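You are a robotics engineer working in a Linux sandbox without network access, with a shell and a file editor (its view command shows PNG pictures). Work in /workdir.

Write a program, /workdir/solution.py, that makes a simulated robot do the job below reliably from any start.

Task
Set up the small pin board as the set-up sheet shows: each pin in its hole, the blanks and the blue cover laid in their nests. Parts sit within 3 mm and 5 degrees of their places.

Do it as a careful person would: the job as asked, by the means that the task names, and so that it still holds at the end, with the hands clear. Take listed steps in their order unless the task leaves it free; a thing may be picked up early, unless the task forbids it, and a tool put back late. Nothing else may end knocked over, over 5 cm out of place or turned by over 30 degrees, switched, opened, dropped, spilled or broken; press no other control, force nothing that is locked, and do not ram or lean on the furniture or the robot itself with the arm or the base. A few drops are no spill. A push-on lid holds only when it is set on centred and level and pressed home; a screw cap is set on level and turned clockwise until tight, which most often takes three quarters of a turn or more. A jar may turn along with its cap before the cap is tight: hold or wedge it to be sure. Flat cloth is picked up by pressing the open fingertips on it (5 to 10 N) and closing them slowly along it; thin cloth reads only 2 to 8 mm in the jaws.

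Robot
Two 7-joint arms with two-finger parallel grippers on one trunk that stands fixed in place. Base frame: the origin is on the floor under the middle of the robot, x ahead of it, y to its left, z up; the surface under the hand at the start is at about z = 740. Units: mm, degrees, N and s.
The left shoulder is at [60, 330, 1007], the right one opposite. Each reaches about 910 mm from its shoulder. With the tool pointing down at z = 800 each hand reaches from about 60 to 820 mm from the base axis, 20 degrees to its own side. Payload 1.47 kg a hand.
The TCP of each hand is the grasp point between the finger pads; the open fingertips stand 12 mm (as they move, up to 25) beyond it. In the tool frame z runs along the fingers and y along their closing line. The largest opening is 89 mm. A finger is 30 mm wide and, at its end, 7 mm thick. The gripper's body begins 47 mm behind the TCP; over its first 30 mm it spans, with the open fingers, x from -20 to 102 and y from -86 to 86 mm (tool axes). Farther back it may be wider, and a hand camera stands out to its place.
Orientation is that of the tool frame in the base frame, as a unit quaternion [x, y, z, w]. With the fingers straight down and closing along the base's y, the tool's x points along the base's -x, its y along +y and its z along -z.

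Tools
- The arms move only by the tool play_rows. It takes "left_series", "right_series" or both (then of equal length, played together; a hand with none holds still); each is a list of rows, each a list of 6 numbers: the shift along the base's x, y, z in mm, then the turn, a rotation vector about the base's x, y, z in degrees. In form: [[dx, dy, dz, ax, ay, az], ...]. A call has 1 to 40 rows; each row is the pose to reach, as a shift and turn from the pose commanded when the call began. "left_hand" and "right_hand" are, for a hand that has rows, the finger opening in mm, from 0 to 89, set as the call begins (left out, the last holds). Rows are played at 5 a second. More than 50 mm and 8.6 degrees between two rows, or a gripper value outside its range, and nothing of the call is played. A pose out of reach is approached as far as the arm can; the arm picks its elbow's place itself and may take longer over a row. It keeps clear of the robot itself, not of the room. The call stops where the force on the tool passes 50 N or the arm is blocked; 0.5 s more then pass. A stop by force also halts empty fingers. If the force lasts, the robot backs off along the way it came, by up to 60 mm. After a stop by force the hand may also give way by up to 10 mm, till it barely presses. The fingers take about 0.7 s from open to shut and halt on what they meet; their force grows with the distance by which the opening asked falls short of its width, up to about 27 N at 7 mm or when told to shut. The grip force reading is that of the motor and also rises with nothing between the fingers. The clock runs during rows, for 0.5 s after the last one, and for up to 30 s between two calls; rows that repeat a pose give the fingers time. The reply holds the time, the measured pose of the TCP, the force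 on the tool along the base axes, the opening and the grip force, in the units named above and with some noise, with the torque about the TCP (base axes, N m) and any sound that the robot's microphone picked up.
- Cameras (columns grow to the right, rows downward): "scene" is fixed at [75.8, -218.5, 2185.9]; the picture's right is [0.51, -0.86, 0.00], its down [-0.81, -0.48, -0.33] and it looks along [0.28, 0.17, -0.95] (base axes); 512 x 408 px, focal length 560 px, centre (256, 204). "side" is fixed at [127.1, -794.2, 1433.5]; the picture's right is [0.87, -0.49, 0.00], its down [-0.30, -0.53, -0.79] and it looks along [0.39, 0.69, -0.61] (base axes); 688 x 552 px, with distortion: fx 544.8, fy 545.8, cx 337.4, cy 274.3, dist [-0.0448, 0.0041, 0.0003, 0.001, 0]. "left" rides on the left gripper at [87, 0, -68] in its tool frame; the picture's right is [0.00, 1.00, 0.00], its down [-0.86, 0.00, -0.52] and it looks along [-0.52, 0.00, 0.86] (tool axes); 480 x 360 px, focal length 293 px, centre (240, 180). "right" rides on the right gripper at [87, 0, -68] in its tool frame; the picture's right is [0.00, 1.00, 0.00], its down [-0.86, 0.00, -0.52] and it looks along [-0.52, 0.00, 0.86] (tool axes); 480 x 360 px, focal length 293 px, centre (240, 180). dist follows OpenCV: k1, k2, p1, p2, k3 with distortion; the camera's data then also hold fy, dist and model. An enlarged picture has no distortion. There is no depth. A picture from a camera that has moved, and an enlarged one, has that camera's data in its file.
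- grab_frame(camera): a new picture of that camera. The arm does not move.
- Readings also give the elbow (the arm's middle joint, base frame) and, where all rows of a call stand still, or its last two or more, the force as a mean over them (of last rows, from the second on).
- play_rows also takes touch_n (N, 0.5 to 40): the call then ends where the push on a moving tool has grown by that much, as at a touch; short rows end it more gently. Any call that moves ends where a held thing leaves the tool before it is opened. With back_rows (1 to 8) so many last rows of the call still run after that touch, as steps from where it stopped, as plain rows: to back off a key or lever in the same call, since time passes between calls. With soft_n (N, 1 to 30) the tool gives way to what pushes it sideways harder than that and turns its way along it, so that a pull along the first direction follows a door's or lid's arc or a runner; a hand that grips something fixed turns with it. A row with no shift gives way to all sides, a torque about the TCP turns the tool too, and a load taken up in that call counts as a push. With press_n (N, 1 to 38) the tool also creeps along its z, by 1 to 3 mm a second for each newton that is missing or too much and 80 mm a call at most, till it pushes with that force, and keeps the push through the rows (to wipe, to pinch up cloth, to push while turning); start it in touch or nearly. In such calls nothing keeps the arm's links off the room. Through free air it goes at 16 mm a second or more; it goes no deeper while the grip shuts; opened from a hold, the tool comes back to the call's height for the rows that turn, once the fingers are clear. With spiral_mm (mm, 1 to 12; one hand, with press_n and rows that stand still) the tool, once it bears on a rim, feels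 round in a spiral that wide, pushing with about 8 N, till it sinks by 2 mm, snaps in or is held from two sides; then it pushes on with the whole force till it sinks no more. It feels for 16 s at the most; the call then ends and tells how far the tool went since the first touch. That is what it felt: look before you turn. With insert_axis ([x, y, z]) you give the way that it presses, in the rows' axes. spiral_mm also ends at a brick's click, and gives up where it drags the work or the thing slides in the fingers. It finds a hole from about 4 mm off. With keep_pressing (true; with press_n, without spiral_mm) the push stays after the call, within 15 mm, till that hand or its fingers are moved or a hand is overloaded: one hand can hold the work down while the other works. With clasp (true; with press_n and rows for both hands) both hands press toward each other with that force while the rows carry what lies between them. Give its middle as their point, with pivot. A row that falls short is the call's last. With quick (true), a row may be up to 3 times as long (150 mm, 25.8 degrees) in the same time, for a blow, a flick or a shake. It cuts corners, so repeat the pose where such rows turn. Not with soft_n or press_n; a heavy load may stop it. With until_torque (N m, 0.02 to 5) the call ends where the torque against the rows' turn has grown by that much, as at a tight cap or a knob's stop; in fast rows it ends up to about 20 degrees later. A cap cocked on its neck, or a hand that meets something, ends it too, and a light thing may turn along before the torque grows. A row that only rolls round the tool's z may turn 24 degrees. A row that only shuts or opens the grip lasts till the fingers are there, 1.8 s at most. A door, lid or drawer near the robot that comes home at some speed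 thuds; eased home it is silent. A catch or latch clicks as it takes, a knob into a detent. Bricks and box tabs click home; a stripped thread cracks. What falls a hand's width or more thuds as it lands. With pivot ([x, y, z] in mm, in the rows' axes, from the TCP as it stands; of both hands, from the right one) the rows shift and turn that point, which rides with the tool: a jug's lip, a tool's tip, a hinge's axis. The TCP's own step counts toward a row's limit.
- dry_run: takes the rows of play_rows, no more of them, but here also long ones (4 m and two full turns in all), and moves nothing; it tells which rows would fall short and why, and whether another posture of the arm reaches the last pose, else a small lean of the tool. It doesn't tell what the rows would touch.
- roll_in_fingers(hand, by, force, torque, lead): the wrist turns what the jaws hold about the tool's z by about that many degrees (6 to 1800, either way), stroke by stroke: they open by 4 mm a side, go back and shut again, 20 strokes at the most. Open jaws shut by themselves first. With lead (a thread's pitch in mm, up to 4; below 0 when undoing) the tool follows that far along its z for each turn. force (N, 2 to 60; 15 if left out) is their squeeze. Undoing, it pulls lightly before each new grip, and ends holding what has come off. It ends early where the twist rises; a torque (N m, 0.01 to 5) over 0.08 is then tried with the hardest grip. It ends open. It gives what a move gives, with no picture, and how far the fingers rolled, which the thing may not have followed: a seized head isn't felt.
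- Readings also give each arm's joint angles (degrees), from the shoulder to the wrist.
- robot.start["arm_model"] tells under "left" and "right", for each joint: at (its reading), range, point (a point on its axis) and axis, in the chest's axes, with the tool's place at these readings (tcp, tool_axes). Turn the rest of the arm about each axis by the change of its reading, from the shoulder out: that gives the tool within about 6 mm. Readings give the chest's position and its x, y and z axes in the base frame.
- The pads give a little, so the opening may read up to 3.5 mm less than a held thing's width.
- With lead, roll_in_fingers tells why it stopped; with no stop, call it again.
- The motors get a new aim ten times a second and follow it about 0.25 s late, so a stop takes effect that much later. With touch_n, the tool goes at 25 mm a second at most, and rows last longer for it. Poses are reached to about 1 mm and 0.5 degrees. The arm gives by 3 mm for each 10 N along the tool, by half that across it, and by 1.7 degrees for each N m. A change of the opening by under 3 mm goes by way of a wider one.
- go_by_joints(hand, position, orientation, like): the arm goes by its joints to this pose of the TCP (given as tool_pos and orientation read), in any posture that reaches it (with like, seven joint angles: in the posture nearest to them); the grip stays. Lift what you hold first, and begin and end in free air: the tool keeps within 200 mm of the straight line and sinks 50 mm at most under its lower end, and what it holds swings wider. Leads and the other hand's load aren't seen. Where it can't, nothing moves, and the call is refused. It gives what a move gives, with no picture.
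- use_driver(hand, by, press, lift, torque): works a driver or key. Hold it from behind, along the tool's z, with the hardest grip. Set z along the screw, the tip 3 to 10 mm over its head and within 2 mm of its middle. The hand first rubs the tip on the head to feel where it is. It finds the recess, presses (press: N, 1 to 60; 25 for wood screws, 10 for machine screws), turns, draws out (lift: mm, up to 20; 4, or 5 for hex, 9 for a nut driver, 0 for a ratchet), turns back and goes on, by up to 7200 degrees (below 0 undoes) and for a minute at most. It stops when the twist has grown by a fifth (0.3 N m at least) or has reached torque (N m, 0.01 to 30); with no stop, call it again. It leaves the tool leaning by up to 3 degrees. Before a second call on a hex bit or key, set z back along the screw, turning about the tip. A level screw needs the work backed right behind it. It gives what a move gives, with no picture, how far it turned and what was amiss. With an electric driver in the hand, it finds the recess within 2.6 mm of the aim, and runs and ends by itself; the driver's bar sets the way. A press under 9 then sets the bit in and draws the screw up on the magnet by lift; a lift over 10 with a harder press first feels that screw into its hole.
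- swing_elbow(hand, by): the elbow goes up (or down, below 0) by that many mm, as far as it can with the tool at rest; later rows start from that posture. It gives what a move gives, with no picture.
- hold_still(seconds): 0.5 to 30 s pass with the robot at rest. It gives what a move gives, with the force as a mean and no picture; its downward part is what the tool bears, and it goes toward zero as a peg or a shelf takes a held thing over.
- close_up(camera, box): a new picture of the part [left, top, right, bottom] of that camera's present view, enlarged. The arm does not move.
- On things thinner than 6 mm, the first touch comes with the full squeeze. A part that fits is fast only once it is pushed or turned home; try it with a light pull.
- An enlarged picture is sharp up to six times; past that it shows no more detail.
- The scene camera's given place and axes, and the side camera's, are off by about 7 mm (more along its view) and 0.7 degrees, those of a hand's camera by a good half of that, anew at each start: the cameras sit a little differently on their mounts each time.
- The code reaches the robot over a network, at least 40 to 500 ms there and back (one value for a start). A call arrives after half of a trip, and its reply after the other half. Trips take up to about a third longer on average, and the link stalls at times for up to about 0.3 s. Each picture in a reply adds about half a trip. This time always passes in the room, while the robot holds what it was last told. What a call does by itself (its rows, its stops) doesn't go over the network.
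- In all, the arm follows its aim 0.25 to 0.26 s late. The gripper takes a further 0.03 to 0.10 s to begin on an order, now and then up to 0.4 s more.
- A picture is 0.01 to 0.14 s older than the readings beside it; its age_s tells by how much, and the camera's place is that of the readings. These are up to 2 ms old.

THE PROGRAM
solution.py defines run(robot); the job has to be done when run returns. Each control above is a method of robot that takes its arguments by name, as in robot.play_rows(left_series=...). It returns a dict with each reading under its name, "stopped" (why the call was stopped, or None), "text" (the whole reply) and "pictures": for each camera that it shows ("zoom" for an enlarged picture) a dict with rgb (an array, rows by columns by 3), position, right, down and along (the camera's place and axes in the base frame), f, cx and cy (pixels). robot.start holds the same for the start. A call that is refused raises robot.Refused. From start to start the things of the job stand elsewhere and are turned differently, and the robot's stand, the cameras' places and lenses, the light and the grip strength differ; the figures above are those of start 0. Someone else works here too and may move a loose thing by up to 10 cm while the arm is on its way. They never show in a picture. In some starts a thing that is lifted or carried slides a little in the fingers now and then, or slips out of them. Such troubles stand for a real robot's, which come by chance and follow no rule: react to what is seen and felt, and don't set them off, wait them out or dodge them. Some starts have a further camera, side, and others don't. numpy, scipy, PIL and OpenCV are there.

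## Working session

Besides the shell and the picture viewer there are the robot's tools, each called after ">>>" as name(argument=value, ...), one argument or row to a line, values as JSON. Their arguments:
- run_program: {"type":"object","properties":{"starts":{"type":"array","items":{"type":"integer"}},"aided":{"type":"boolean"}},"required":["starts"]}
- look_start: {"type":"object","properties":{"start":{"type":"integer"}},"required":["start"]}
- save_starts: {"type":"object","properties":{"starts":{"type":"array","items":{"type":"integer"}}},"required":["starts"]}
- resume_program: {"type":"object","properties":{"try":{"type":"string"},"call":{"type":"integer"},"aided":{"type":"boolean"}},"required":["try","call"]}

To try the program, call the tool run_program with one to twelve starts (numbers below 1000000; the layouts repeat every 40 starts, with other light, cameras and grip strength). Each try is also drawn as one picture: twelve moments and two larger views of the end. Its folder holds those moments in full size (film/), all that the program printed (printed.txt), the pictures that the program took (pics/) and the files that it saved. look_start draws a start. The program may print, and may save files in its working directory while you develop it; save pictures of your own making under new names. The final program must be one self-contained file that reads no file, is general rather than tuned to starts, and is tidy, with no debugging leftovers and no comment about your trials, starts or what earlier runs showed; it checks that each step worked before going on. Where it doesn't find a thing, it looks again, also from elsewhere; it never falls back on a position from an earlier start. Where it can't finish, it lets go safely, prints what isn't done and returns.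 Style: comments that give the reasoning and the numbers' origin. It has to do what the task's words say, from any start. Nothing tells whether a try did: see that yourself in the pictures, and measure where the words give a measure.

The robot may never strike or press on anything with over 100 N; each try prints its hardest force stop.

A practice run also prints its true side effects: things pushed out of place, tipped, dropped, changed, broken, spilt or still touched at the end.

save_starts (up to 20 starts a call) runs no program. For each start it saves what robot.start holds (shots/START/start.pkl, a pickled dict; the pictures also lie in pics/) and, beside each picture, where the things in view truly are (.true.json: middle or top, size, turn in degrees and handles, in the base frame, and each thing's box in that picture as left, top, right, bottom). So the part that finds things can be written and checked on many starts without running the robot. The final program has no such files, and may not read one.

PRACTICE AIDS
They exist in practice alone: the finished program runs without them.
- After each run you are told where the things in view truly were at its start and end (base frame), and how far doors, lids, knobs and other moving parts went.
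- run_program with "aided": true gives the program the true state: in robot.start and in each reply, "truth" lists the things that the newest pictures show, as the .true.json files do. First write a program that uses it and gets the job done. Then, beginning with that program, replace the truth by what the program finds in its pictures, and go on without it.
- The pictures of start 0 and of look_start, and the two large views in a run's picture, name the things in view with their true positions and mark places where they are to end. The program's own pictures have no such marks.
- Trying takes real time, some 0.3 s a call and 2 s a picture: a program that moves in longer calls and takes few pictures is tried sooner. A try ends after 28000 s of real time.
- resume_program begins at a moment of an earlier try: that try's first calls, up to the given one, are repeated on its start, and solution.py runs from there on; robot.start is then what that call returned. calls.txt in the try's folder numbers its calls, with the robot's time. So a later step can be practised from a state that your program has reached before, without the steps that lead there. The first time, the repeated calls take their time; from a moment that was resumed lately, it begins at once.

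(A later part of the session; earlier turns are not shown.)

```bash
cd /workdir && cat src/10_base.py src/20_view.py src/30_board.py src/40_shapes.py
```

```text
"""Set up the small pin board as its set-up sheet shows.

The board's grid of holes serves as the ruler: it calibrates both hand cameras.
Every part is then found by matching its known outline to the edges in several
pictures, is looked at again just before it is gripped, is measured in the
fingers before it is set down, and is checked where it lies.

Units are mm, degrees and N, in the robot's base frame unless said otherwise.
"""
from contextlib import suppress
from dataclasses import dataclass
from functools import cached_property, lru_cache, partial
from itertools import islice, product

import cv2
import numpy as np
from scipy.ndimage import maximum_filter
from scipy.optimize import least_squares
from scipy.spatial.transform import Rotation

# ---------------------------------------------------------------------------
# The job
# ---------------------------------------------------------------------------

# Heights and sizes of the bench and its parts, measured on them.
TABLE_Z, BOARD_Z = 740.0, 760.0                  # the pin block and the blanks' ribs are as high as the board
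PITCH, COLUMNS, ROWS = 32.0, "ABCDEFGHIJK", 7
PIN_LENGTH, PIN_RADIUS = 63.0, 8.0
SPIGOT_LENGTH, SPIGOT_RADIUS = 14.0, 5.0         # the narrow end, which goes in the hole
SEAT_Z = BOARD_Z - SPIGOT_LENGTH                 # the tip of a pin that is home
SAFE_Z = 828.0                                   # 19 mm over the seated pins, the tallest things
PAD_HALF_WIDTH = 15.3

UP = np.array([0.0, 0.0, 1.0])


class Failed(Exception):
    """A step did not work out: why, and which things are not as they seemed."""

    def __init__(self, why, *mistaken):
        super().__init__(why)
        self.mistaken = mistaken


# ---------------------------------------------------------------------------
# Geometry
# ---------------------------------------------------------------------------

def unit(v):
    return v / np.maximum(np.linalg.norm(v, axis=-1, keepdims=True), 1e-9)


def wrap(angle, period=360.0):
    return (angle + period / 2) % period - period / 2


def bearing(v):
    return float(np.degrees(np.arctan2(v[1], v[0])))


def heading(angle):
    return np.array([np.cos(np.radians(angle)), np.sin(np.radians(angle)), 0.0])


def turn(rotvec):
    return Rotation.from_rotvec(rotvec, degrees=True).as_matrix()


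def turn_of(matrix):
    return Rotation.from_matrix(matrix).as_rotvec(degrees=True)


def swing(a, b):
    """Rotation vector of the shortest turn from direction a to direction b."""
    normal = np.cross(a, b)
    return unit(normal) * np.degrees(np.arctan2(np.linalg.norm(normal), a @ b))


@dataclass(frozen=True, eq=False)
class Pose:
    """A frame: its origin p and its axes, the columns of R."""
    p: np.ndarray
    R: np.ndarray

    @staticmethod
    def flat(x, y, z, yaw=0.0):
        return Pose(np.array([x, y, z], float), turn(UP * yaw))

    def __matmul__(self, other):
        return Pose(self.out(other.p), self.R @ other.R)

    def inverse(self):
        return Pose(-self.p @ self.R, self.R.T)

    def out(self, points):
        return np.asarray(points, float) @ self.R.T + self.p

    def into(self, points):
        return (np.asarray(points, float) - self.p) @ self.R

    def shifted(self, by):
        return Pose(self.p + by, self.R)

    @property
    def axis(self):
        return self.R[:, 2]

    @property
    def yaw(self):
        return bearing(self.R[:, 0])

    @property
    def tilt(self):
        return float(np.degrees(np.arccos(np.clip(self.axis[2], -1, 1))))


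def pointing_down(yaw, lean=0.0):
    """Tool axes with the camera on the side 'yaw' and the fingers leaning to that side."""
    return turn(UP * yaw) @ np.diag([1.0, -1.0, -1.0]) @ turn([0.0, lean, 0.0])


def hole_on_board(name):
    """A hole such as 'B7' in the board's frame: x from A to K, y from 1 to 7, 0 in the middle."""
    return PITCH * np.array([COLUMNS.index(name[0]) - len(COLUMNS) // 2,
                             int(name[1]) - 1 - ROWS // 2, 0.0])


HOLES = {f"{c}{r}": hole_on_board(f"{c}{r}") for c in COLUMNS for r in range(1, ROWS + 1)}


def tip_reach(opening):
    """How far the fingertips stand beyond the TCP; they move on an arc (measured by touch)."""
    return float(np.interp(opening, [0, 16, 30, 40, 48, 56, 70, 80, 89],
                           [24.8, 25.3, 24.9, 24.1, 23.1, 21.8, 18.6, 15.5, 12.0]))


@lru_cache
def finger_boxes(opening):
    """Both fingers as boxes (low corner, high corner) in the tool frame, from their outline."""
    y, z = opening / 2, tip_reach(opening)
    one = np.array([[(-PAD_HALF_WIDTH, y, z - 40), (PAD_HALF_WIDTH, y + 7, z)],
                    [(-9, y, z - 43), (9, y + 14, z - 7)],                # the pad's backing
                    [(-14, y + 3, z - 70), (14, y + 24, z - 40)],         # knuckle
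                    [(-14, y + 24, z - 75), (14, y + 38, z - 50)],        # links, which flare out
                    [(-10, y + 38, z - 90), (10, y + 52, z - 58)]])
    return np.concatenate([one, np.sort(one * [1, -1, 1], axis=1)])


def corners(box):
    return np.array(list(product(*np.transpose(box))))


# ---------------------------------------------------------------------------
# Pictures
# ---------------------------------------------------------------------------

MATERIALS = ("steel", "blue", "colourless")
FAINT_EDGE = 4.0        # grey levels per pixel; about the grain of the cameras


class View:
    """A hand camera's picture, placed by the tool's pose and the arm's camera mount."""

    def __init__(self, picture, arm):
        self.rgb, self.f = picture["rgb"], picture["f"]
        # The camera data count from a pixel's corner, arrays from its middle.
        self.centre = np.array([picture["cx"], picture["cy"]]) - 0.5
        self.arm, self.tool = arm, arm.pose
        # What blocks the sight, each as a set of points round it.
        self.screens = [self.tool.out(corners([low - 0.5, high + 0.5])) for low, high in finger_boxes(arm.opening)]

    @property
    def camera(self):
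        return self.tool @ self.arm.mount

    def project(self, points):
        q = self.camera.into(points)
        return self.f * q[..., :2] / np.maximum(q[..., 2:], 1.0) + self.centre

    def on_level(self, pixels, z):
        camera = self.camera
        rays = np.c_[(pixels - self.centre) / self.f, np.ones(len(pixels))] @ camera.R.T
        return camera.p + rays * (z - camera.p[2]) / np.minimum(rays[:, 2:], -1e-3)

    def pixels_per_mm(self, point):
        return self.f / max(self.camera.into(point)[2], 1.0)

    @cached_property
    def colours(self):
        return contrast_colours(self.rgb)

    @cached_property
    def materials(self):
        # Glare is white whatever the tint, so all colours are cut off at the same level.
        return material_map(np.minimum(self.rgb / self.arm.cast, 255 / self.arm.cast.max()))

    def shows(self, points):
        return sample(self.clear, self.project(points)) > 0.99

    @cached_property
    def clear(self):
        """1 where the picture shows the room, 0 where a screen hides it."""
        mask = np.ones(self.rgb.shape[:2], np.float32)
        for screen in self.screens:
            cv2.fillConvexPoly(mask, cv2.convexHull(self.project(screen).round().astype(np.int32)), 0.0)
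        return mask


def sample(image, pixels):
    """Interpolated image values at an array of pixel positions; 0 outside the picture."""
    flat = np.clip(pixels, -9, 9999).astype(np.float32).reshape(-1, 2)
    # remap takes two-dimensional maps with sides under 32768.
    padded = np.pad(flat, ((0, 256 - len(flat) % 256), (0, 0))).reshape(-1, 256, 2)
    values = cv2.remap(image, padded, None, cv2.INTER_LINEAR)
    return values.reshape(-1, *image.shape[2:])[:len(flat)].reshape(pixels.shape[:-1] + image.shape[2:])


def contrast_colours(rgb):
    """Brightness and two colour differences. Grey steel can be as bright as the green mat,
    so colour has to count toward an edge."""
    mix = np.float32([[0.33, 0.34, 0.33], [-1.2, 1.2, 0.0], [0.0, -0.7, 0.7]])
    return cv2.GaussianBlur(cv2.transform(rgb.astype(np.float32), mix), None, 0.7)


def ramp(value, zero, one):
    return np.clip((value - zero) / (one - zero), 0, 1)


def material_map(rgb):
    """For each pixel, from 0 to 1, how well it passes for each of MATERIALS.

    Only colour ratios and loose limits on brightness are used, as the exposure varies.
    """
    r, g, b = cv2.split(cv2.GaussianBlur(rgb.astype(np.float32), None, 0.8) + 8)
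    green, blue, light = np.log(g * g / (r * b)) / 2, np.log(b / r), (r + g + b) / 3
    neutral = ramp(green, 0.15, 0.08) * ramp(blue, 0.35, 0.2)    # the mat's green is 0.17
    glare = ramp(light, 190, 225)
    return cv2.merge([neutral * ramp(light, 35, 65), np.maximum(ramp(blue, 0.2, 0.4), glare / 2), neutral])


# ---------------------------------------------------------------------------
# The board, and the hand cameras' calibration on it
# ---------------------------------------------------------------------------

BORE_Z = BOARD_Z - 1.8      # a hole turns black below its chamfer


def hole_spots(view):
    """Pixel positions of the black spots that have the size of a hole (10 mm) at board height."""
    fine = 3
    grey = cv2.cvtColor(view.rgb, cv2.COLOR_RGB2GRAY)
    # Sheen changes the plate from dark to white, so black is judged against the surroundings.
    around = cv2.resize(cv2.medianBlur(grey, 35), None, fx=fine, fy=fine)
    grey = cv2.resize(grey, None, fx=fine, fy=fine, interpolation=cv2.INTER_CUBIC)
    _, _, stats, middles = cv2.connectedComponentsWithStats((grey < 0.4 * around).astype(np.uint8))
    pixels = (middles + 0.5) / fine - 0.5
    camera = view.camera
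    height = camera.p[2] - BORE_Z
    seen = camera.into(view.on_level(pixels, BORE_Z))
    area = stats[:, cv2.CC_STAT_AREA] * (seen[:, 2] / view.f / fine) ** 2 * seen[:, 2] / height
    steep = np.linalg.norm(seen, axis=1) < 1.45 * height     # within 46 degrees of straight down
    return pixels[(area > 35) & (area < 130) & steep & (sample(view.clear, pixels) > 0.99)]


def find_board(view):
    """The board's pose from one picture of all of it, or None. Row 1 faces the robot."""
    spots = view.on_level(hole_spots(view), BORE_Z)[:, :2]
    if len(spots) < len(HOLES) / 2:
        return None

    def phases(lattice):
        yaw, pitch = lattice
        return np.exp(2j * np.pi * spots @ turn(UP * yaw)[:2, :2] / pitch).sum(axis=0)

    # Before its calibration the camera may misjudge the scale by a few per cent.
    yaw, pitch = max(product(np.arange(-135, -45, 0.5), PITCH * np.arange(0.93, 1.07, 0.005)),
                     key=lambda lattice: np.abs(phases(lattice)).sum())
    axes, offset = turn(UP * yaw)[:2, :2], np.angle(phases((yaw, pitch))) / (2 * np.pi)
    steps = spots @ axes / pitch - offset
    nodes = np.unique(steps.round()[np.abs(steps - steps.round()).max(axis=1) < 0.12], axis=0)
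    middles = np.median(steps, axis=0).round() + list(product(range(-5, 6), repeat=2))
    inside = (np.abs(middles[:, None] - nodes) <= [len(COLUMNS) // 2, ROWS // 2]).all(axis=2).sum(axis=1)
    # The window of 11 by 7 holes must fit clearly better than one shifted by a row or column.
    if len(nodes) < len(HOLES) / 2 or np.sort(inside)[-1] < np.sort(inside)[-2] + 3:
        return None
    return Pose.flat(*axes @ (middles[inside.argmax()] + offset) * pitch, BOARD_Z, yaw)


def calibrate(views, board):
    """Fit the board's pose and the camera mounts to the holes seen; returns the board.

    The mounts are given to some 4 mm only, while a pin needs about 1 mm. Pictures with the hand
    turned different ways tell a mount's error from the board's place.
    """
    arms = list(dict.fromkeys(view.arm for view in views))
    bores = np.array(list(HOLES.values())) + UP * (BORE_Z - BOARD_Z)
    spots = [hole_spots(view) for view in views]

    def apply(x):
        for arm, error in zip(arms, x[3:].reshape(-1, 6)):
            arm.mount = arm.given_mount @ Pose(error[:3], turn(error[3:] / 10))     # a tenth of a degree is like a mm
        return Pose.flat(x[0], x[1], BOARD_Z, x[2])

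    def misfit(x, pairs):
        places = apply(x).out(bores)
        return np.concatenate([(view.project(places[index]) - pixels).ravel()
                               for view, index, pixels in pairs] + [0.05 * x[3:]])

    # A spot more than half a pitch off would be taken for the next hole. So the fit begins where
    # the first guess errs least: in the middle of the pictures, with the hand turned little.
    x = np.r_[board.p[:2], board.yaw, np.zeros(6 * len(arms))]
    for most_yaw, most_pixels, most_mm in ((50, 100, 16), (50, 300, 10), (180, 300, 8), (180, 300, 2)):
        places, pairs = apply(x).out(bores), []
        for view, pixels in zip(views, spots):
            gaps = np.linalg.norm(view.on_level(pixels, BORE_Z)[:, None] - places, axis=2)
            near = (gaps.min(axis=1) < most_mm) & (np.linalg.norm(pixels - view.centre, axis=1) < most_pixels)
            if abs(view.tool.yaw) < most_yaw:
                pairs.append((view, gaps.argmin(axis=1)[near], pixels[near]))
        fit = least_squares(misfit, x, args=(pairs,), loss="soft_l1", f_scale=0.4)
        x = fit.x
    # Each picture with the hand turned shows some 40 holes, and a good fit leaves 0.15 pixels.
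    if np.median(np.abs(fit.fun)) > 0.6 or any(len(index) < 15 for view, index, _ in pairs if abs(view.tool.yaw) > 40):
        raise Failed("the holes seen do not fit the board")
    return apply(x)


def colour_cast(views, board):
    """A camera's tint, as factors on red, green and blue: the board's plate is a plain grey."""
    plate = board.out(np.array(list(HOLES.values())) * 0.8 + [PITCH / 2, PITCH / 2, 0])
    seen = np.concatenate([sample(view.rgb, view.project(plate[view.shows(plate)])) for view in views]) + 1.0
    return np.median(seen / seen.mean(axis=1, keepdims=True), axis=0)


# ---------------------------------------------------------------------------
# Shapes of the things, from measuring them
# ---------------------------------------------------------------------------

def trace(line, step):
    """Evenly spread points on a chain of straight pieces, and its direction at each."""
    line = np.asarray(line, float)
    run = np.r_[0, np.cumsum(np.linalg.norm(np.diff(line, axis=0), axis=1))]
    at = np.linspace(0, run[-1], max(int(run[-1] / step), 8) + 1)
    ends = np.column_stack([np.interp(at, run, column) for column in line.T])
    return (ends[1:] + ends[:-1]) / 2, unit(np.diff(ends, axis=0))


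def joined(traces):
    return tuple(np.concatenate(each) for each in zip(*traces))


def rounded(length, width, radius, x=0.0, y=0.0):
    """A closed rectangle with round corners; slots and circles are its limiting cases."""
    ring = [[x, y, 0] + np.sign(heading(quarter + 45)) * [length / 2 - radius, width / 2 - radius, 0]
            + radius * heading(quarter + angle)
            for quarter in range(0, 360, 90) for angle in range(0, 91, 10)]
    return np.array(ring + ring[:1])


def circle(diameter, x=0.0, y=0.0):
    return rounded(diameter, diameter, diameter / 2, x, y)


def lattice(length, width, step):
    xs, ys = (np.linspace(-side / 2, side / 2, int(side / step) + 2) for side in (length, width))
    return np.array(list(product(xs, ys, [0.0])))


def outside(excess):
    """Distance to a box or cylinder, below 0 inside, from how far points exceed each half size."""
    return np.linalg.norm(np.maximum(excess, 0), axis=-1) + np.minimum(excess.max(axis=-1), 0)


class Plate:
    """A flat thing. Its frame is in the middle of its top face, with x along its length."""

    long_axis = heading(0)

    def __init__(self, name, size, material="colourless", cutouts=(), rim=None):
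        self.name, self.material = name, MATERIALS.index(material)
        self.length, self.width, self.height = size
        self.symmetry = 180 if rim is None else 360
        rim = rounded(self.length, self.width, 3) if rim is None else rim
        self.outline = joined(trace(line, 2.5) for line in (rim, *cutouts))
        self.skin = lattice(self.length - 12, self.width - 12, 12)
        self.hull = np.concatenate([trace(rim, 6)[0] - UP * z for z in (0, self.height)])

    def edges(self, eye):
        return self.outline

    def distance(self, points):
        half = np.array([self.length, self.width, self.height]) / 2
        return outside(np.abs(points + UP * half[2]) - half)


class Pin:
    """A nest pin. Its frame is in its middle, with z from the spigot to the domed head."""

    name, material, width, long_axis = "pin", MATERIALS.index("steel"), 2 * PIN_RADIUS, UP
    top, shoulder, tip = PIN_LENGTH / 2, SPIGOT_LENGTH - PIN_LENGTH / 2, -PIN_LENGTH / 2
    # Profiles as (radius, z) from the bottom up.
    spigot = [(0, tip), (4.3, tip), (SPIGOT_RADIUS, tip + 0.7), (SPIGOT_RADIUS, shoulder)]
    body = [(0, shoulder), (PIN_RADIUS, shoulder), (PIN_RADIUS, top - 5), (7.0, top - 2.4), (4.7, top), (0, top)]
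    face = trace(circle(9.4) + UP * top, 1.8)
    skin = np.outer(np.linspace(shoulder + 7, top - 8, 21), UP)
    rings = spigot + body + [(PIN_RADIUS, z) for z in range(-12, 24, 5)]
    hull = np.array([radius * heading(angle) + UP * z for radius, z in rings for angle in range(0, 360, 30) if radius])

    def edges(self, eye):
        """The outline as seen from eye: where the turned surface faces away from it."""
        def outline(profile):
            """The faces of the profile turn away at some angle round the axis; arcs link these."""
            line = []
            for (r0, z0), (r1, z1) in zip(profile, profile[1:]):
                cosine = (r0 + (r1 - r0) / max(z1 - z0, 1e-6) * (eye[2] - z0)) / (np.hypot(*eye[:2]) + 1e-6)
                angle = np.arccos(np.clip(cosine, -1, 1))
                line += [(r0, a, z0) for a in np.linspace(line[-1][1] if line else angle, angle, 7) if r0]
                line += [(r1, angle, z1)] if r1 else []
            r, a, z = np.transpose(line)
            toward = np.arctan2(eye[1], eye[0])
            return joined(trace(np.c_[r * np.cos(toward + side * a), r * np.sin(toward + side * a), z], 1.8)
                          for side in (1, -1))

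        lines = [outline(self.spigot), outline(self.body)]
        if eye[2] > self.top + 0.4 * np.hypot(*eye[:2]):
            lines.append(self.face)
        points, directions = joined(lines)
        # Pieces in the plane through eye and axis only link arcs; the body may hide the spigot.
        across = unit(np.cross(UP, eye))
        shown = (np.abs(points @ across) > 1.0) | (np.abs(directions @ across) > 0.9)
        if eye[2] > self.shoulder + 1:
            rays = eye - points
            passing = points + rays * (self.shoulder - points[:, 2:]) / np.maximum(rays[:, 2:], 1.0)
            shown &= (points[:, 2] > self.shoulder - 0.01) | (np.hypot(*passing.T[:2]) > PIN_RADIUS)
        return points[shown], directions[shown]

    def distance(self, points):
        r, z = np.hypot(points[..., 0], points[..., 1]), points[..., 2]
        return np.minimum(*(outside(np.stack([r - radius, z - self.top, bottom - z], axis=-1))
                            for radius, bottom in ((PIN_RADIUS, self.shoulder), (SPIGOT_RADIUS, self.tip))))


PIN = Pin()
STRIP = Plate("strip blank", (120, 48, 2), "steel", [circle(5.8, x, y) for x in (-50, 50) for y in (-14, 14)])
NOTCHED = Plate("notched blank", (104, 48, 2), "steel", [rounded(48, 6, 3, -9)],
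                rim=np.r_[rounded(104, 48, 3)[:30], [[32, -24, 0], [52, -4, 0], [52, 21, 0]]])
PIERCED = Plate("pierced blank", (128, 48, 2), "steel",
                [circle(17.6, x) for x in (-48, 48)] + [rounded(44, 4, 2, 0, y) for y in (-10, 10)])
COVER = Plate("blue cover", (110, 48, 18), "blue", [rounded(4, 24, 0.5, x) for x in (-9, 0, 9)])
PARTS = (STRIP, NOTCHED, PIERCED, COVER)

# What stays where it is, and must not be hit.
BOARD = Plate("pin board", (384, 256, 20))
BLOCK = Plate("pin block", (186, 140, 20), cutouts=[circle(11, x, y) for x in (-69, -23, 23, 69) for y in (-46, 0, 46)])
RIB = Plate("rib under a blank", (72, 24, 20))
SHEET = Plate("sheet", (430, 310, 500))      # taken as solid behind, where its stand is
SHEET_SLOPE = 62.0


@dataclass(eq=False)
class Thing:
    shape: object
    pose: Pose
    merit: float = 1.0      # how well it was seen
    moves: int = 0          # how often it has been handled
    stuck: tuple = ()       # the directions in which it did not give way to a shove

    @property
    def hull(self):
        return self.pose.out(self.shape.hull)

    def distance(self, points):
        return self.shape.distance(self.pose.into(points))


def clearance(points, things):
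    """The least distance from the points to the table and the things."""
    return min([points[:, 2].min() - TABLE_Z] + [thing.distance(points).min() for thing in things])
```

```bash
cd /workdir && cat src/50_find.py
```

```text
# ---------------------------------------------------------------------------
# Finding things: a coarse search in plan view, then a fit of the outline
# ---------------------------------------------------------------------------

# How far a fit may stray from its first guess: mm along x, y, z, then degrees about them.
FREE = (10, 10, 10, 20, 20, 20)
LEVEL = (10, 10, 0, 0, 0, 20)
# Likeness: chance edges seldom give over 0.4, a thing in plain view gives 0.55 to 0.95.
DOUBTFUL, LIKELY, SURE = 0.4, 0.5, 0.64
UNCOVERED = 0.7         # a part with another lying on it gives less


def seen_edges(view, shape, pose):
    """The outline points that a view shows, with the directions along and across the edge."""
    eye = view.camera.p
    points, along = shape.edges(pose.into(eye))
    points, along = pose.out(points), along @ pose.R.T
    rays = unit(points - eye)
    across = np.cross(along, rays)
    share = np.linalg.norm(across, axis=1)       # a foreshortened piece counts for less
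    keep = view.shows(points)
    if shape is PIN and pose.tilt < 8 and abs(pose.p[2] + PIN.tip - SEAT_Z) < 3:
        keep &= points[:, 2] > pose.p[2] + PIN.shoulder - 1      # the spigot is in a hole
    return points[keep], unit(np.cross(rays, across))[keep], unit(across)[keep], share[keep]


def fit(views, shape, pose, play=FREE, axes=np.eye(3), spans=(4, 3, 2, 1.5, 1)):
    """Move a shape's pose until its outline lies on the edges in the views.

    play is counted along and about the given axes. spans are the distances to look for an edge
    in each round.
    """
    freedom = np.kron(np.eye(2), axes) * np.r_[play[:3], np.radians(play[3:])]
    used = np.zeros(6)
    for span in spans:
        rows, gaps, weights = [], [], []
        for view in views:
            points, along, across, share = seen_edges(view, shape, pose)
            if len(points) < 8:
                continue
            pixel = 1 / view.pixels_per_mm(pose.p)
            steps = np.linspace(-1, 1, 25) * max(span, 1.8 * pixel)
            comb = (points[:, None, None] + steps[:, None, None] * across[:, None, None]
                    + np.array([-0.5, 0.5])[:, None] * along[:, None, None])
            profile = sample(view.colours, view.project(comb)).mean(axis=2)
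            slope = np.linalg.norm(np.gradient(profile, steps / pixel, axis=1), axis=2)
            slope *= view.shows(comb[:, :, 0])
            # Take the crest that is strongest, with a preference for near ones.
            before, here, after = slope[:, :-2], slope[:, 1:-1], slope[:, 2:]
            merit = (np.sqrt(here) * (here >= before) * (here >= after) * (before * after > 0)
                     * np.exp(-(steps[1:-1] / steps[-1]) ** 2))
            best = np.arange(len(points)), merit.argmax(axis=1)
            nudge = (after - before)[best] / np.maximum(2 * (2 * here - before - after)[best], 1e-6)
            gaps.append(steps[1:-1][best[1]] + np.clip(nudge, -1, 1) * (steps[1] - steps[0]))
            strength = merit[best] ** 4 / (merit[best] ** 4 + FAINT_EDGE ** 2)
            weights.append(share * strength / (0.3 + pixel) ** 2)
            rows.append(np.c_[across, np.cross(points - pose.p, across)] @ freedom)
        if not rows:
            break
        rows, gaps, weights = (np.concatenate(each) for each in (rows, gaps, weights))
        step = np.zeros(6)
        for outlier in span * np.array([1.0, 0.5, 0.3, 0.25]):
            trusted = rows.T * weights / (1 + ((gaps - rows @ step) / outlier) ** 2) ** 2
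            step = np.linalg.solve(trusted @ rows + np.eye(6), trusted @ gaps - used)
        used += step
        change = freedom @ step
        pose = Pose(pose.p + change[:3], turn(np.degrees(change[3:])) @ pose.R)
    return pose


def gleam(view, axis):
    """The share of a lying pin, given as points on its axis, whose back is brighter than both flanks."""
    side = unit(np.cross(axis[-1] - axis[0], axis[0] - view.camera.p))
    grey = sample(view.colours, view.project(axis + np.reshape([-7.3, -2.5, 0, 2.5, 7.3], (5, 1, 1)) * side))[..., 0] + 5
    return ramp(grey[1:4].max(axis=0) / grey[[0, 4]].max(axis=0), 0.95, 1.25).mean()


def likeness(views, shape, pose):
    """From 0 to 1: how much of the outline lies on edges, round a plain surface of the right colour."""
    total = weight = 0.0
    for view in views:
        points, along, across, share = seen_edges(view, shape, pose)
        skin = pose.out(shape.skin)
        skin = skin[view.shows(skin)]
        if len(points) < 8 or len(skin) < 3:
            continue
        pixel = max(1 / view.pixels_per_mm(pose.p), 0.4)

        def contrast(direction, at):
            one, other = (sample(view.colours, view.project(at + s * pixel * direction)) for s in (1, -1))
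            return np.sum((one - other) ** 2, axis=1) / 4

        on, beside = contrast(across, points), contrast(along, points)
        # Shading runs along a pin too: the edge must also stand out from one of its sides.
        beside += np.minimum(*(contrast(across, points + s * pixel * across) for s in (2.5, -2.5)))
        sharp = on / (on + 2 * beside + (FAINT_EDGE / 2) ** 2)
        # Any stripe has the two long sides, so the ends have to show as well.
        lengthwise = (along @ pose.R @ shape.long_axis) ** 2
        edge = np.sqrt(np.prod([np.average(sharp, weights=share * part + 1e-3)
                                for part in (lengthwise, 1 - lengthwise)]))
        # Steel mirrors the green mat in places, so colour counts by its root only.
        colour = np.sqrt(sample(view.materials, view.project(skin))[:, shape.material].mean())
        plain = np.mean(1 / (1 + contrast(pose.R @ shape.long_axis, skin) / (2 * FAINT_EDGE) ** 2))
        lying_pin = shape is PIN and pose.tilt > 70
        total += share.sum() * edge * colour * plain * (gleam(view, skin) if lying_pin else 1)
        weight += share.sum()
    return total / weight if weight else 0.0


class PlanView:
    """The views laid over each other on one level. Only what is at that height lines up."""

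    CELL = 1.5      # mm; about a pixel of the pictures taken from high up
    low, high = np.array([130.0, -760.0]), np.array([930.0, 700.0])     # the table, as far as the arms reach

    def __init__(self, views, z):
        self.z, size = z, tuple(((self.high - self.low) / self.CELL).astype(int))
        to_base = np.array([[self.CELL, 0, self.low[0]], [0, self.CELL, self.low[1]], [0, 0, z]])
        layers, count = np.zeros((*size[::-1], 2 + len(MATERIALS)), np.float32), np.zeros(size[::-1], np.float32)
        xs, ys = (self.low[i] + self.CELL * np.arange(size[i]) for i in (0, 1))
        for view in views:
            camera = view.camera
            lens = np.array([[view.f, 0, view.centre[0]], [0, view.f, view.centre[1]], [0, 0, 1]])
            mapping = lens @ camera.R.T @ (to_base - np.outer(camera.p, UP))

            def lay(image):
                return cv2.warpPerspective(image, mapping, size, flags=cv2.INTER_LINEAR | cv2.WARP_INVERSE_MAP)

            steep = np.hypot(xs - camera.p[0], ys[:, None] - camera.p[1]) < 1.2 * (camera.p[2] - z)
            shown = (cv2.erode(lay(view.clear), np.ones((5, 5))) > 0.99) & steep
            if not shown.any():
                continue
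            sharpness = self.CELL * view.f / (camera.p[2] - z)
            colours = lay(cv2.GaussianBlur(view.colours, None, 0.4 * sharpness))
            dx, dy = (cv2.Sobel(colours, -1, *order, scale=1 / 8)[shown] for order in ((1, 0), (0, 1)))
            xx, yy, xy = (dx * dx).sum(axis=1), (dy * dy).sum(axis=1), (dx * dy).sum(axis=1)
            # With its angle doubled, an edge reads the same whichever side is the brighter.
            edges = np.c_[xx - yy, 2 * xy] / (xx + yy + FAINT_EDGE ** 2)[:, None]
            layers[shown] += np.c_[edges, lay(view.materials)[shown]]
            count += shown
        self.layers = cv2.split(layers / np.maximum(count[..., None], 1.3))       # one view alone proves little

    def spread(self, layer, points, values):
        """For each cell, the mean of a layer times values over the points laid round that cell."""
        cells = (points[:, :2] / self.CELL).round().astype(int)
        half = np.abs(cells).max(axis=0)
        kernel = np.zeros(2 * half[::-1] + 1, np.float32)
        np.add.at(kernel, tuple((cells + half).T[::-1]), values / len(points))
        return cv2.filter2D(self.layers[layer], -1, kernel, borderType=cv2.BORDER_CONSTANT)

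    def match(self, outline, skin, material, yaws, bare=None):
        """The places where a flat pattern fits, best first, as (score, pose).

        skin are points that show the material, bare points that must not.
        """
        best, best_yaw = np.zeros_like(self.layers[0]), np.zeros_like(self.layers[0])
        for yaw in yaws:
            axes = turn(UP * yaw).T
            points, (x, y, _) = outline[0] @ axes, (outline[1] @ axes).T
            score = self.spread(0, points, y * y - x * x) + self.spread(1, points, -2 * x * y)
            score *= self.spread(2 + material, skin @ axes, 1.0) ** 2
            if bare is not None:
                score *= 1 - self.spread(2 + material, bare @ axes, 1.0)
            best_yaw[score > best] = yaw
            best = np.maximum(best, score)
        peaks = np.argwhere((best == maximum_filter(best, 9)) & (best > 0.1))
        for cell in sorted(map(tuple, peaks), key=lambda cell: -best[cell]):
            yield float(best[cell]), Pose.flat(*self.low + self.CELL * np.array(cell[::-1]), self.z, best_yaw[cell])


def pin_pose(middle, axis):
    """A pin's roll does not show; its frame is taken with y level, the way the fingers close on it."""
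    tilt = np.degrees(np.arccos(np.clip(axis[2], -1, 1)))
    return Pose(middle, turn(UP * bearing(axis)) @ turn([0, tilt, 0]) if tilt > 8 else np.eye(3))


def rest(shape, pose):
    """The nearby pose in which the shape rests squarely on a level surface, or None.

    The heights of these surfaces are known better than a camera can tell them.
    """
    surfaces = np.array([TABLE_Z, BOARD_Z])
    if shape is not PIN:
        heights, square, slant = surfaces + shape.height, Pose.flat(*pose.p, pose.yaw), 6
    elif pose.tilt < 45:
        heights, square, slant = np.r_[surfaces, SEAT_Z] - PIN.tip, pin_pose(pose.p, UP), 8
    else:
        heights, square = surfaces + PIN_RADIUS, pin_pose(pose.p, heading(bearing(pose.axis)))
        slant = 6 if pose.p[2] < BOARD_Z else 2.5       # higher up, it may rest on its spigot
    step = min(heights - pose.p[2], key=abs)
    if abs(step) < 2.8 and abs(square.tilt - pose.tilt) < slant:
        return square.shifted(UP * step)
    return None


def best_of(views, shape, poses):
    return max((Thing(shape, pose, likeness(views, shape, pose)) for pose in poses), key=lambda thing: thing.merit)


def showing(views, shape, pose):
    return [view for view in views if view.shows(pose.out(shape.skin)).any()]


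def settle(views, shape, guess):
    """Fit a shape that rests at a known height. Edges side by side can trap a fit, so it has several starts."""
    starts = [guess, *(guess.shifted(4.5 * turn(UP * angle) @ guess.R[:, 1]) for angle in range(0, 360, 90)),
              *(Pose(guess.p, turn(UP * angle) @ guess.R) for angle in (6, -6))]
    views = showing(views, shape, guess)
    return best_of(views, shape, [fit(views, shape, start, LEVEL, spans=(3, 2, 1.5, 1)) for start in starts])


def locate(views, shape, *guesses):
    """Fit a shape in views from several places, starting from each guess; returns the best fit."""
    def fitted(guess):
        pose = fit(views, shape, guess)
        resting = rest(shape, pose)
        if resting:
            return fit(views, shape, resting, LEVEL, spans=(2, 1))
        return pin_pose(pose.p, pose.axis) if shape is PIN else pose

    views = showing(views, shape, guesses[0])
    return best_of(views, shape, map(fitted, guesses))


def relocate(views, thing):
    """A tilted thing is blurred in plan view, so its first fit may be a false one: hop out of it."""
    for _ in range(4):
        p, R = thing.pose.p, thing.pose.R
        ways = np.r_[R.T, -R.T]
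        hop = locate(views, thing.shape, *[Pose(p + 9 * way, R) for way in ways],
                     *[Pose(p, turn(14 * way) @ R) for way in ways[[0, 1, 3, 4]]])
        if hop.merit < thing.merit + 0.02:
            break
        thing = hop
    return thing


def patterns(shape):
    """The ways a shape can lie, likeliest first, as (height, lines, skin, yaws, poses in the pattern)."""
    def tilted(z, *rotvecs):
        return [Pose(UP * z, turn(sign * np.array(rotvec))) for rotvec in rotvecs for sign in (1, -1)]

    if shape is PIN:
        # Standing, a pin shows a ring where its dome begins.
        ring = PIN_LENGTH - 5
        head = trace(circle(PIN.width), 1.5), lattice(8, 8, 3), [0], [Pose.flat(0, 0, PIN.top - ring)]
        # Lying, its flanks mirror the ground and hardly show, but the gleam on its back does, 5 mm
        # over its axis. Lines across, beyond its ends, count against stripes that run on.
        flank = np.array([(0.94 * z, 0.6 * r, 0) for r, z in PIN.spigot + PIN.body[1:]])
        lines = [flank, flank * [1, -1, 1], [(-39, -8, 0), (-39, 8, 0)], [(39, -8, 0), (39, 8, 0)]]
        back = joined(trace(line, 1.5) for line in lines), lattice(40, 8, 3), range(0, 360, 10)
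        return [(TABLE_Z + ring, *head), (SEAT_Z + ring, *head), (BOARD_Z + ring, *head),
                (TABLE_Z + PIN_RADIUS + 5, *back, tilted(-5, (0, 90, 0))),
                (BOARD_Z + PIN_RADIUS + 5, *back, tilted(-5, (0, 90, 0), (0, 55, 0))),
                (BOARD_Z + 3, *back, tilted(-5, (0, 65, 0), (0, 115, 0)))]
    flat = shape.outline, shape.skin, range(0, shape.symmetry, 4)
    surfaces = (TABLE_Z, BOARD_Z) if shape.height > 10 else (BOARD_Z, TABLE_Z)
    return ([(z + shape.height, *flat, [Pose.flat(0, 0, 0)]) for z in surfaces]
            + [(z + shape.height + 11, *flat, tilted(0, (20, 0, 0), (0, 12, 0))) for z in surfaces])


def on_a_sheet(points, things):
    """Whether what seems to be at these points is rather a sheet's edge, or a drawing on it.

    Near the table the margin is narrow, as a pin may have rolled right up to the sheet.
    """
    margin = np.minimum(0.7 * (points[..., 2] - TABLE_Z), 20)
    return any((thing.distance(points) < margin).any() for thing in things if thing.shape is SHEET)


def seen_twice(part, other):
    """Parts may lie across each other, but one that coincides with another is that one seen again."""
    # Heights are seen least well, and count for less. A wrong shape fits only roughly.
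    gaps = other.shape.distance(other.pose.into(part.hull) * [1, 1, 0.3])
    if other.merit > UNCOVERED:
        return np.mean(gaps < 8) > 0.4
    return gaps.max() < 4 if part.shape is other.shape else np.mean(gaps < 8) > 0.7


def plausible(thing, others):
    """Whether a thing can be where it seems to be, among the others."""
    skin, hull = thing.pose.out(thing.shape.skin), thing.hull
    parts = [other for other in others if other.shape in PARTS]
    if on_a_sheet(skin, others):
        return False
    if thing.shape is not PIN:
        return clearance(skin, others) > -2 and not any(seen_twice(thing, part) for part in parts)
    # A pin is not seen through a part, and it is borne on both sides of its middle.
    hidden = any(clearance(thing.pose.p + UP * np.c_[0:40], [part]) < 0 for part in parts)
    borne = np.min([hull[:, 2] - TABLE_Z] + [other.distance(hull) for other in others], axis=0) < 3.5
    levers = (hull[borne] - thing.pose.p) @ heading(bearing(thing.pose.axis))
    return not hidden and clearance(skin, others) > 5 and borne.any() and levers.min() < 9 and levers.max() > -9


def search(views, shape, count, known, errors=()):
    """Find up to count things of a shape, besides the known things.

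    errors are earlier sightings that came to nothing; the same again is believed less each time.
    """
    found, sightings = [], []

    def belief(thing):
        doubts = sum(error.shape is shape and error.distance(thing.pose.p) < 3 for error in errors)
        if shape is not PIN:
            doubts += not rest(shape, thing.pose)       # a tilted outline fits chance edges more easily
        elif thing.pose.tilt > 8:                       # the steel between two slots passes for a lying pin
            doubts += 2 * any(part.distance(thing.pose.p) < 20 for part in known if part.shape is PIERCED)
        return thing.merit * 0.9 ** doubts

    def is_free(spot):
        others = [other for other in known + found if shape is PIN or other.shape is not shape]     # blanks stack
        return clearance(spot[None], others) > (6.5 if shape is PIN else 1) and not on_a_sheet(spot, known)

    def accept(least):
        for thing in sorted(sightings, key=belief, reverse=True):
            if belief(thing) > least and len(found) < count and plausible(thing, known + found):
                found.append(thing)

    for z, outline, skin, yaws, poses in patterns(shape):
        if len(found) == count:
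            break
        matches = PlanView(views, z).match(outline, skin, shape.material, yaws)
        for score, place in islice((match for match in matches if is_free(match[1].p)), count - len(found) + 8):
            guesses = [place @ pose for pose in poses]
            fits = [locate(views, shape, *guesses)]
            if len(poses) > 2 and DOUBTFUL < fits[0].merit:
                fits = [relocate(views, fits[0])]
            if len(poses) > 1 and DOUBTFUL < score:
                fits += [settle(views, shape, guess) for guess in guesses if rest(shape, guess)]
            sightings += [Thing(shape, thing.pose, np.sqrt(thing.merit * score)) for thing in fits]
        accept(SURE)
    accept(DOUBTFUL if shape is PIN else 0.9 * LIKELY)
    return found


def find_sheets(views, board):
    """The set-up sheet and the step card, from the straight edges on which they stand behind the board."""
    half = SHEET.length / 2
    foot, strip = trace([(-half, 0, 0), (half, 0, 0)], 3), lattice(SHEET.length, 14, 6)
    face = Pose(np.zeros(3), turn([SHEET_SLOPE, 0, 0])) @ Pose.flat(0, SHEET.width / 2, 0)
    feet = []
    for score, pose in PlanView(views, TABLE_Z).match(foot, strip + [0, 10, 0], SHEET.material,
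                                                      np.arange(-125, -54, 1.0), bare=strip - [0, 12, 0]):
        if score > 0.2 and pose.p[0] > board.p[0] and all(np.linalg.norm(pose.p - other.p) > 1.8 * half for other in feet):
            feet.append(pose)
    return [Thing(SHEET, pose @ face) for pose in feet]
```

```bash
cd /workdir && cat src/60_arm.py
```

```text
# ---------------------------------------------------------------------------
# Arms
# ---------------------------------------------------------------------------

@lru_cache
def hand_points(opening):
    """Points all over the hand, in the tool frame. Where they are sparse, the boxes are 5 mm oversize."""
    def surface(box, step):
        low, high = np.array(box, float)
        points = np.array(list(product(*(np.linspace(a, b, int((b - a) / step) + 2) for a, b in zip(low, high)))))
        return points[((points == low) | (points == high)).any(axis=1)]

    rest_of_hand = [[(-25, -53, -60), (25, 53, -42)],           # palm
                    [(-43, -53, -165), (43, 53, -72)],          # body
                    [(-67, -30, -160), (-43, 30, -100)],        # cable box
                    [(43, -25, -110), (107, 25, -52)],          # camera
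                    [(-52, -52, -300), (52, 52, -165)]]         # flange and wrist
    return np.concatenate([surface(box, 4.5 if box[1, 2] > 0 else 8) for box in finger_boxes(opening)]
                          + [surface(box, 14) for box in rest_of_hand])


class Arm:
    """One arm: its readings, its camera and its moves, all in absolute poses."""

    ROW_MM, ROW_DEGREES, MAX_ROWS = 40.0, 7.5, 38       # under play_rows' 50 mm, 8.6 degrees, 40
    PARKED_JOINTS = [-40, -15, 0, 117, 0, 78, 0]        # elbow up, and far from all limits

    def __init__(self, robot, name, readings):
        self.robot, self.name, self.readings = robot, name, readings
        self.side = 1 if name == "left" else -1
        self.shoulder = np.add(readings["chest position"], readings["arm_model"][name]["point"][0])
        picture = readings["pictures"][name]
        axes = np.column_stack([picture["right"], picture["down"], picture["along"]])
        self.given_mount = self.pose.inverse() @ Pose(picture["position"], turn(turn_of(axes)))
        self.mount, self.cast = self.given_mount, np.ones(3)
        self.load = None        # what it holds, as a thing in the tool's frame

    def reading(self, key):
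        return self.readings[f"{self.name}_{key}"]

    @property
    def pose(self):
        return Pose(np.array(self.reading("tool_pos"), float),
                    Rotation.from_quat(self.reading("orientation")).as_matrix())

    @property
    def opening(self):
        return self.reading("opening")

    def holds(self, shape):
        return shape.width - 4.5 < self.opening < shape.width + 2.5      # the pads give up to 3.5

    def look(self, points=None):
        """A picture; with points, one enlarged to take just them in."""
        if points is None:
            return View(self.robot.grab_frame(camera=self.name)["pictures"][self.name], self)
        whole = View(self.robot.start["pictures"][self.name], self)
        size = np.array(whole.rgb.shape[1::-1])
        pixels = np.clip(whole.project(points), 0, size)
        half = size / 2 * np.clip(((np.ptp(pixels, axis=0) + 60) / size).max(), 1 / 3, 1)
        middle = np.clip((pixels.min(axis=0) + pixels.max(axis=0)) / 2, half, size - half)
        box = np.r_[middle - half, middle + half].round().astype(int).tolist()
        return View(self.robot.close_up(camera=self.name, box=box)["pictures"]["zoom"], self)

    def wrist_angles(self, pose):
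        """A pose's lean (a rotation vector), and its yaw counted the way the last joint can go.

        That joint is in mid-range with the camera facing away from the shoulder, and ends 175
        degrees to either side. Returns (lean, outward direction, yaw from there).
        """
        lean = swing(-UP, pose.axis)
        outward = bearing(pose.p - 247 * pose.axis - self.shoulder)
        return lean, outward, wrap(bearing(turn(-lean) @ pose.R[:, 0]) - outward)

    def strain(self, pose):
        """0 for a pose in easy reach, rising to about 3 at the arm's limits, infinite beyond.

        From the arm's model: the wrist joint is 247 mm behind the TCP and 76 mm off the tool's
        axis, and upper arm and forearm are 649 mm long together.
        """
        behind = pose.p - 247 * pose.axis
        normal = np.cross(UP, behind - self.shoulder)
        wrist = behind + 76 * unit(np.cross(normal, pose.axis))
        reach = np.linalg.norm(wrist - self.shoulder)
        twist = abs(self.wrist_angles(pose)[2])
        if not (np.linalg.norm(normal) > 170 and reach < 644 and twist < 165 and wrist[2] > SAFE_Z + 45):
            return np.inf
        return 3 * (ramp(reach, 570, 644) ** 2 + ramp(reach, 240, 100) ** 2 + ramp(twist, 60, 165) ** 2)

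    def path(self, goals, pace=1.0):
        """Poses one row apart, on straight lines from here through the goals."""
        poses = []
        for a, b in zip([self.pose, *goals], goals):
            (lean_a, *yaw_a), (lean_b, *yaw_b) = self.wrist_angles(a), self.wrist_angles(b)

            def between(t):
                return Pose(a.p + t * (b.p - a.p), turn(lean_a + t * (lean_b - lean_a))
                            @ pointing_down((1 - t) * sum(yaw_a) + t * sum(yaw_b)))

            rate = max(np.linalg.norm(turn_of(between(t + 0.1).R @ between(t).R.T)) / 0.1
                       for t in (0.0, 0.45, 0.9))
            rows = max(np.linalg.norm(b.p - a.p) / self.ROW_MM, rate / self.ROW_DEGREES) / pace
            poses += [between(t) for t in np.linspace(0, 1, int(rows) + 2)[1:]]
        return poses

    def series(self, poses):
        # Rows count from the measured pose, so each call also takes out the last one's error.
        now = self.pose
        return {f"{self.name}_series":
                [np.r_[pose.p - now.p, turn_of(pose.R @ now.R.T)].tolist() for pose in poses]}

    def can_follow(self, goals):
        pace = 2.0
        while len(poses := self.path(goals, pace)) > self.MAX_ROWS:
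            pace *= 1.3
        return "fall short" not in self.robot.dry_run(**self.series(poses))["text"]

    def play(self, poses, opening=None, **options):
        """One play_rows call; returns why it was stopped, or None."""
        if opening is not None:
            options[f"{self.name}_hand"] = float(opening)
        reply = self.robot.play_rows(**self.series(poses), **options)
        self.readings.update(reply)
        if self.load and not self.holds(self.load.shape):
            lost, self.load = self.load, None
            raise Failed(f"the {lost.shape.name} slipped out of the fingers")
        return reply["stopped"]

    def move(self, *goals, pace=1.0, opening=None):
        """Go through free air; a stop on the way is a failure."""
        poses = self.path(goals, pace) + [goals[-1]]
        for first in range(0, len(poses), self.MAX_ROWS):
            # A further call begins where the last should have ended, so no step gets too long.
            stopped = self.play(poses[max(first - 1, 0):first + self.MAX_ROWS], None if first else opening)
            if stopped:
                raise Failed(stopped)
        if np.linalg.norm(self.pose.p - goals[-1].p) > 20:
            raise Failed(f"the {self.name} arm fell short")

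    def align(self, goal, within=0.5):
        """Short moves are the precise ones (about 0.3 mm), so close in on a pose in several."""
        for _ in range(8):
            miss = self.pose.p - goal.p
            if max(np.linalg.norm(miss * [1, 1, 0.4]), np.linalg.norm(turn_of(self.pose.R @ goal.R.T))) < within:
                break
            if np.linalg.norm(self.reading("wrist_force")) > 8:
                raise Failed(f"the {self.name} hand touches something")
            # Part of a small miss is scatter that the next move draws anew; to undo it all would overshoot.
            self.move(goal.shifted(0.3 * np.clip(miss, -1, 1)), pace=0.5)

    def lower(self, goal):
        """Go down among the things: gently, and in stretches short enough to keep the line."""
        for left in np.arange(0, self.pose.p[2] - goal.p[2] - 3, 22)[::-1]:
            stopped = self.play(self.path([goal.shifted(UP * left)], pace=0.2), touch_n=6)
            if stopped and self.pose.p[2] > goal.p[2] + 3:
                raise Failed(f"on the way down, {stopped}")

    def press(self, force, depth, way=-UP, roll=(0, 0, 0), **options):
        """Creep straight on till the tool bears on something, which is due within depth."""
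        # It creeps about 2 mm a second for each newton, and there are 5 rows a second.
        rows = min(int((depth + 2) / (0.4 * force)) + 3, self.MAX_ROWS)
        pose = Pose(self.pose.p, turn(roll) @ self.pose.R)
        self.play([pose] * rows, press_n=force, insert_axis=way.tolist(), **options)

    def bear_evenly(self, depth):
        """Set both fingertips on a surface. A degree of roll lifts one by half a blank's thickness,
        and only the torque tells that: 8 N on one finger give about 0.3 N m."""
        self.press(8, depth)
        about = unit(np.cross(UP, self.pose.R[:, 1]))
        for _ in range(5):
            torque = about @ self.reading("ft_torque")
            if abs(torque) < 0.09:
                break
            self.press(8, 2, roll=4 * torque * about)

    def set_fingers(self, opening):
        self.load = None
        self.play([self.pose] * 3, opening)

    def grip(self, thing, pose_in_hand):
        self.set_fingers(0)
        if not self.holds(thing.shape):
            raise Failed(f"the fingers missed the {thing.shape.name}", thing)
        self.load = Thing(thing.shape, pose_in_hand)

    @property
    def parked(self):
        """A pose high up on the arm's own side."""
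        return Pose(self.shoulder + 400 * heading(40 * self.side) + 50 * UP, pointing_down(40 * self.side))

    def unwind(self):
        """Turn the last joint half way to mid-range. Near its ends, the pose does not tell which it is at."""
        angle = -self.side * self.reading("joint angles")[-1] / 2
        self.play([Pose(self.pose.p, turn(UP * part) @ self.pose.R) for part in np.linspace(0, angle, 13)])

    def straighten(self):
        """Undo any drift of the elbow. The tool may swing wide meanwhile, so this is done when parked."""
        with suppress(self.robot.Refused):      # the posture it has will serve, too
            self.readings.update(self.robot.go_by_joints(
                hand=self.name, position=self.parked.p.tolist(), like=self.PARKED_JOINTS,
                orientation=Rotation.from_matrix(self.parked.R).as_quat().tolist()))
```

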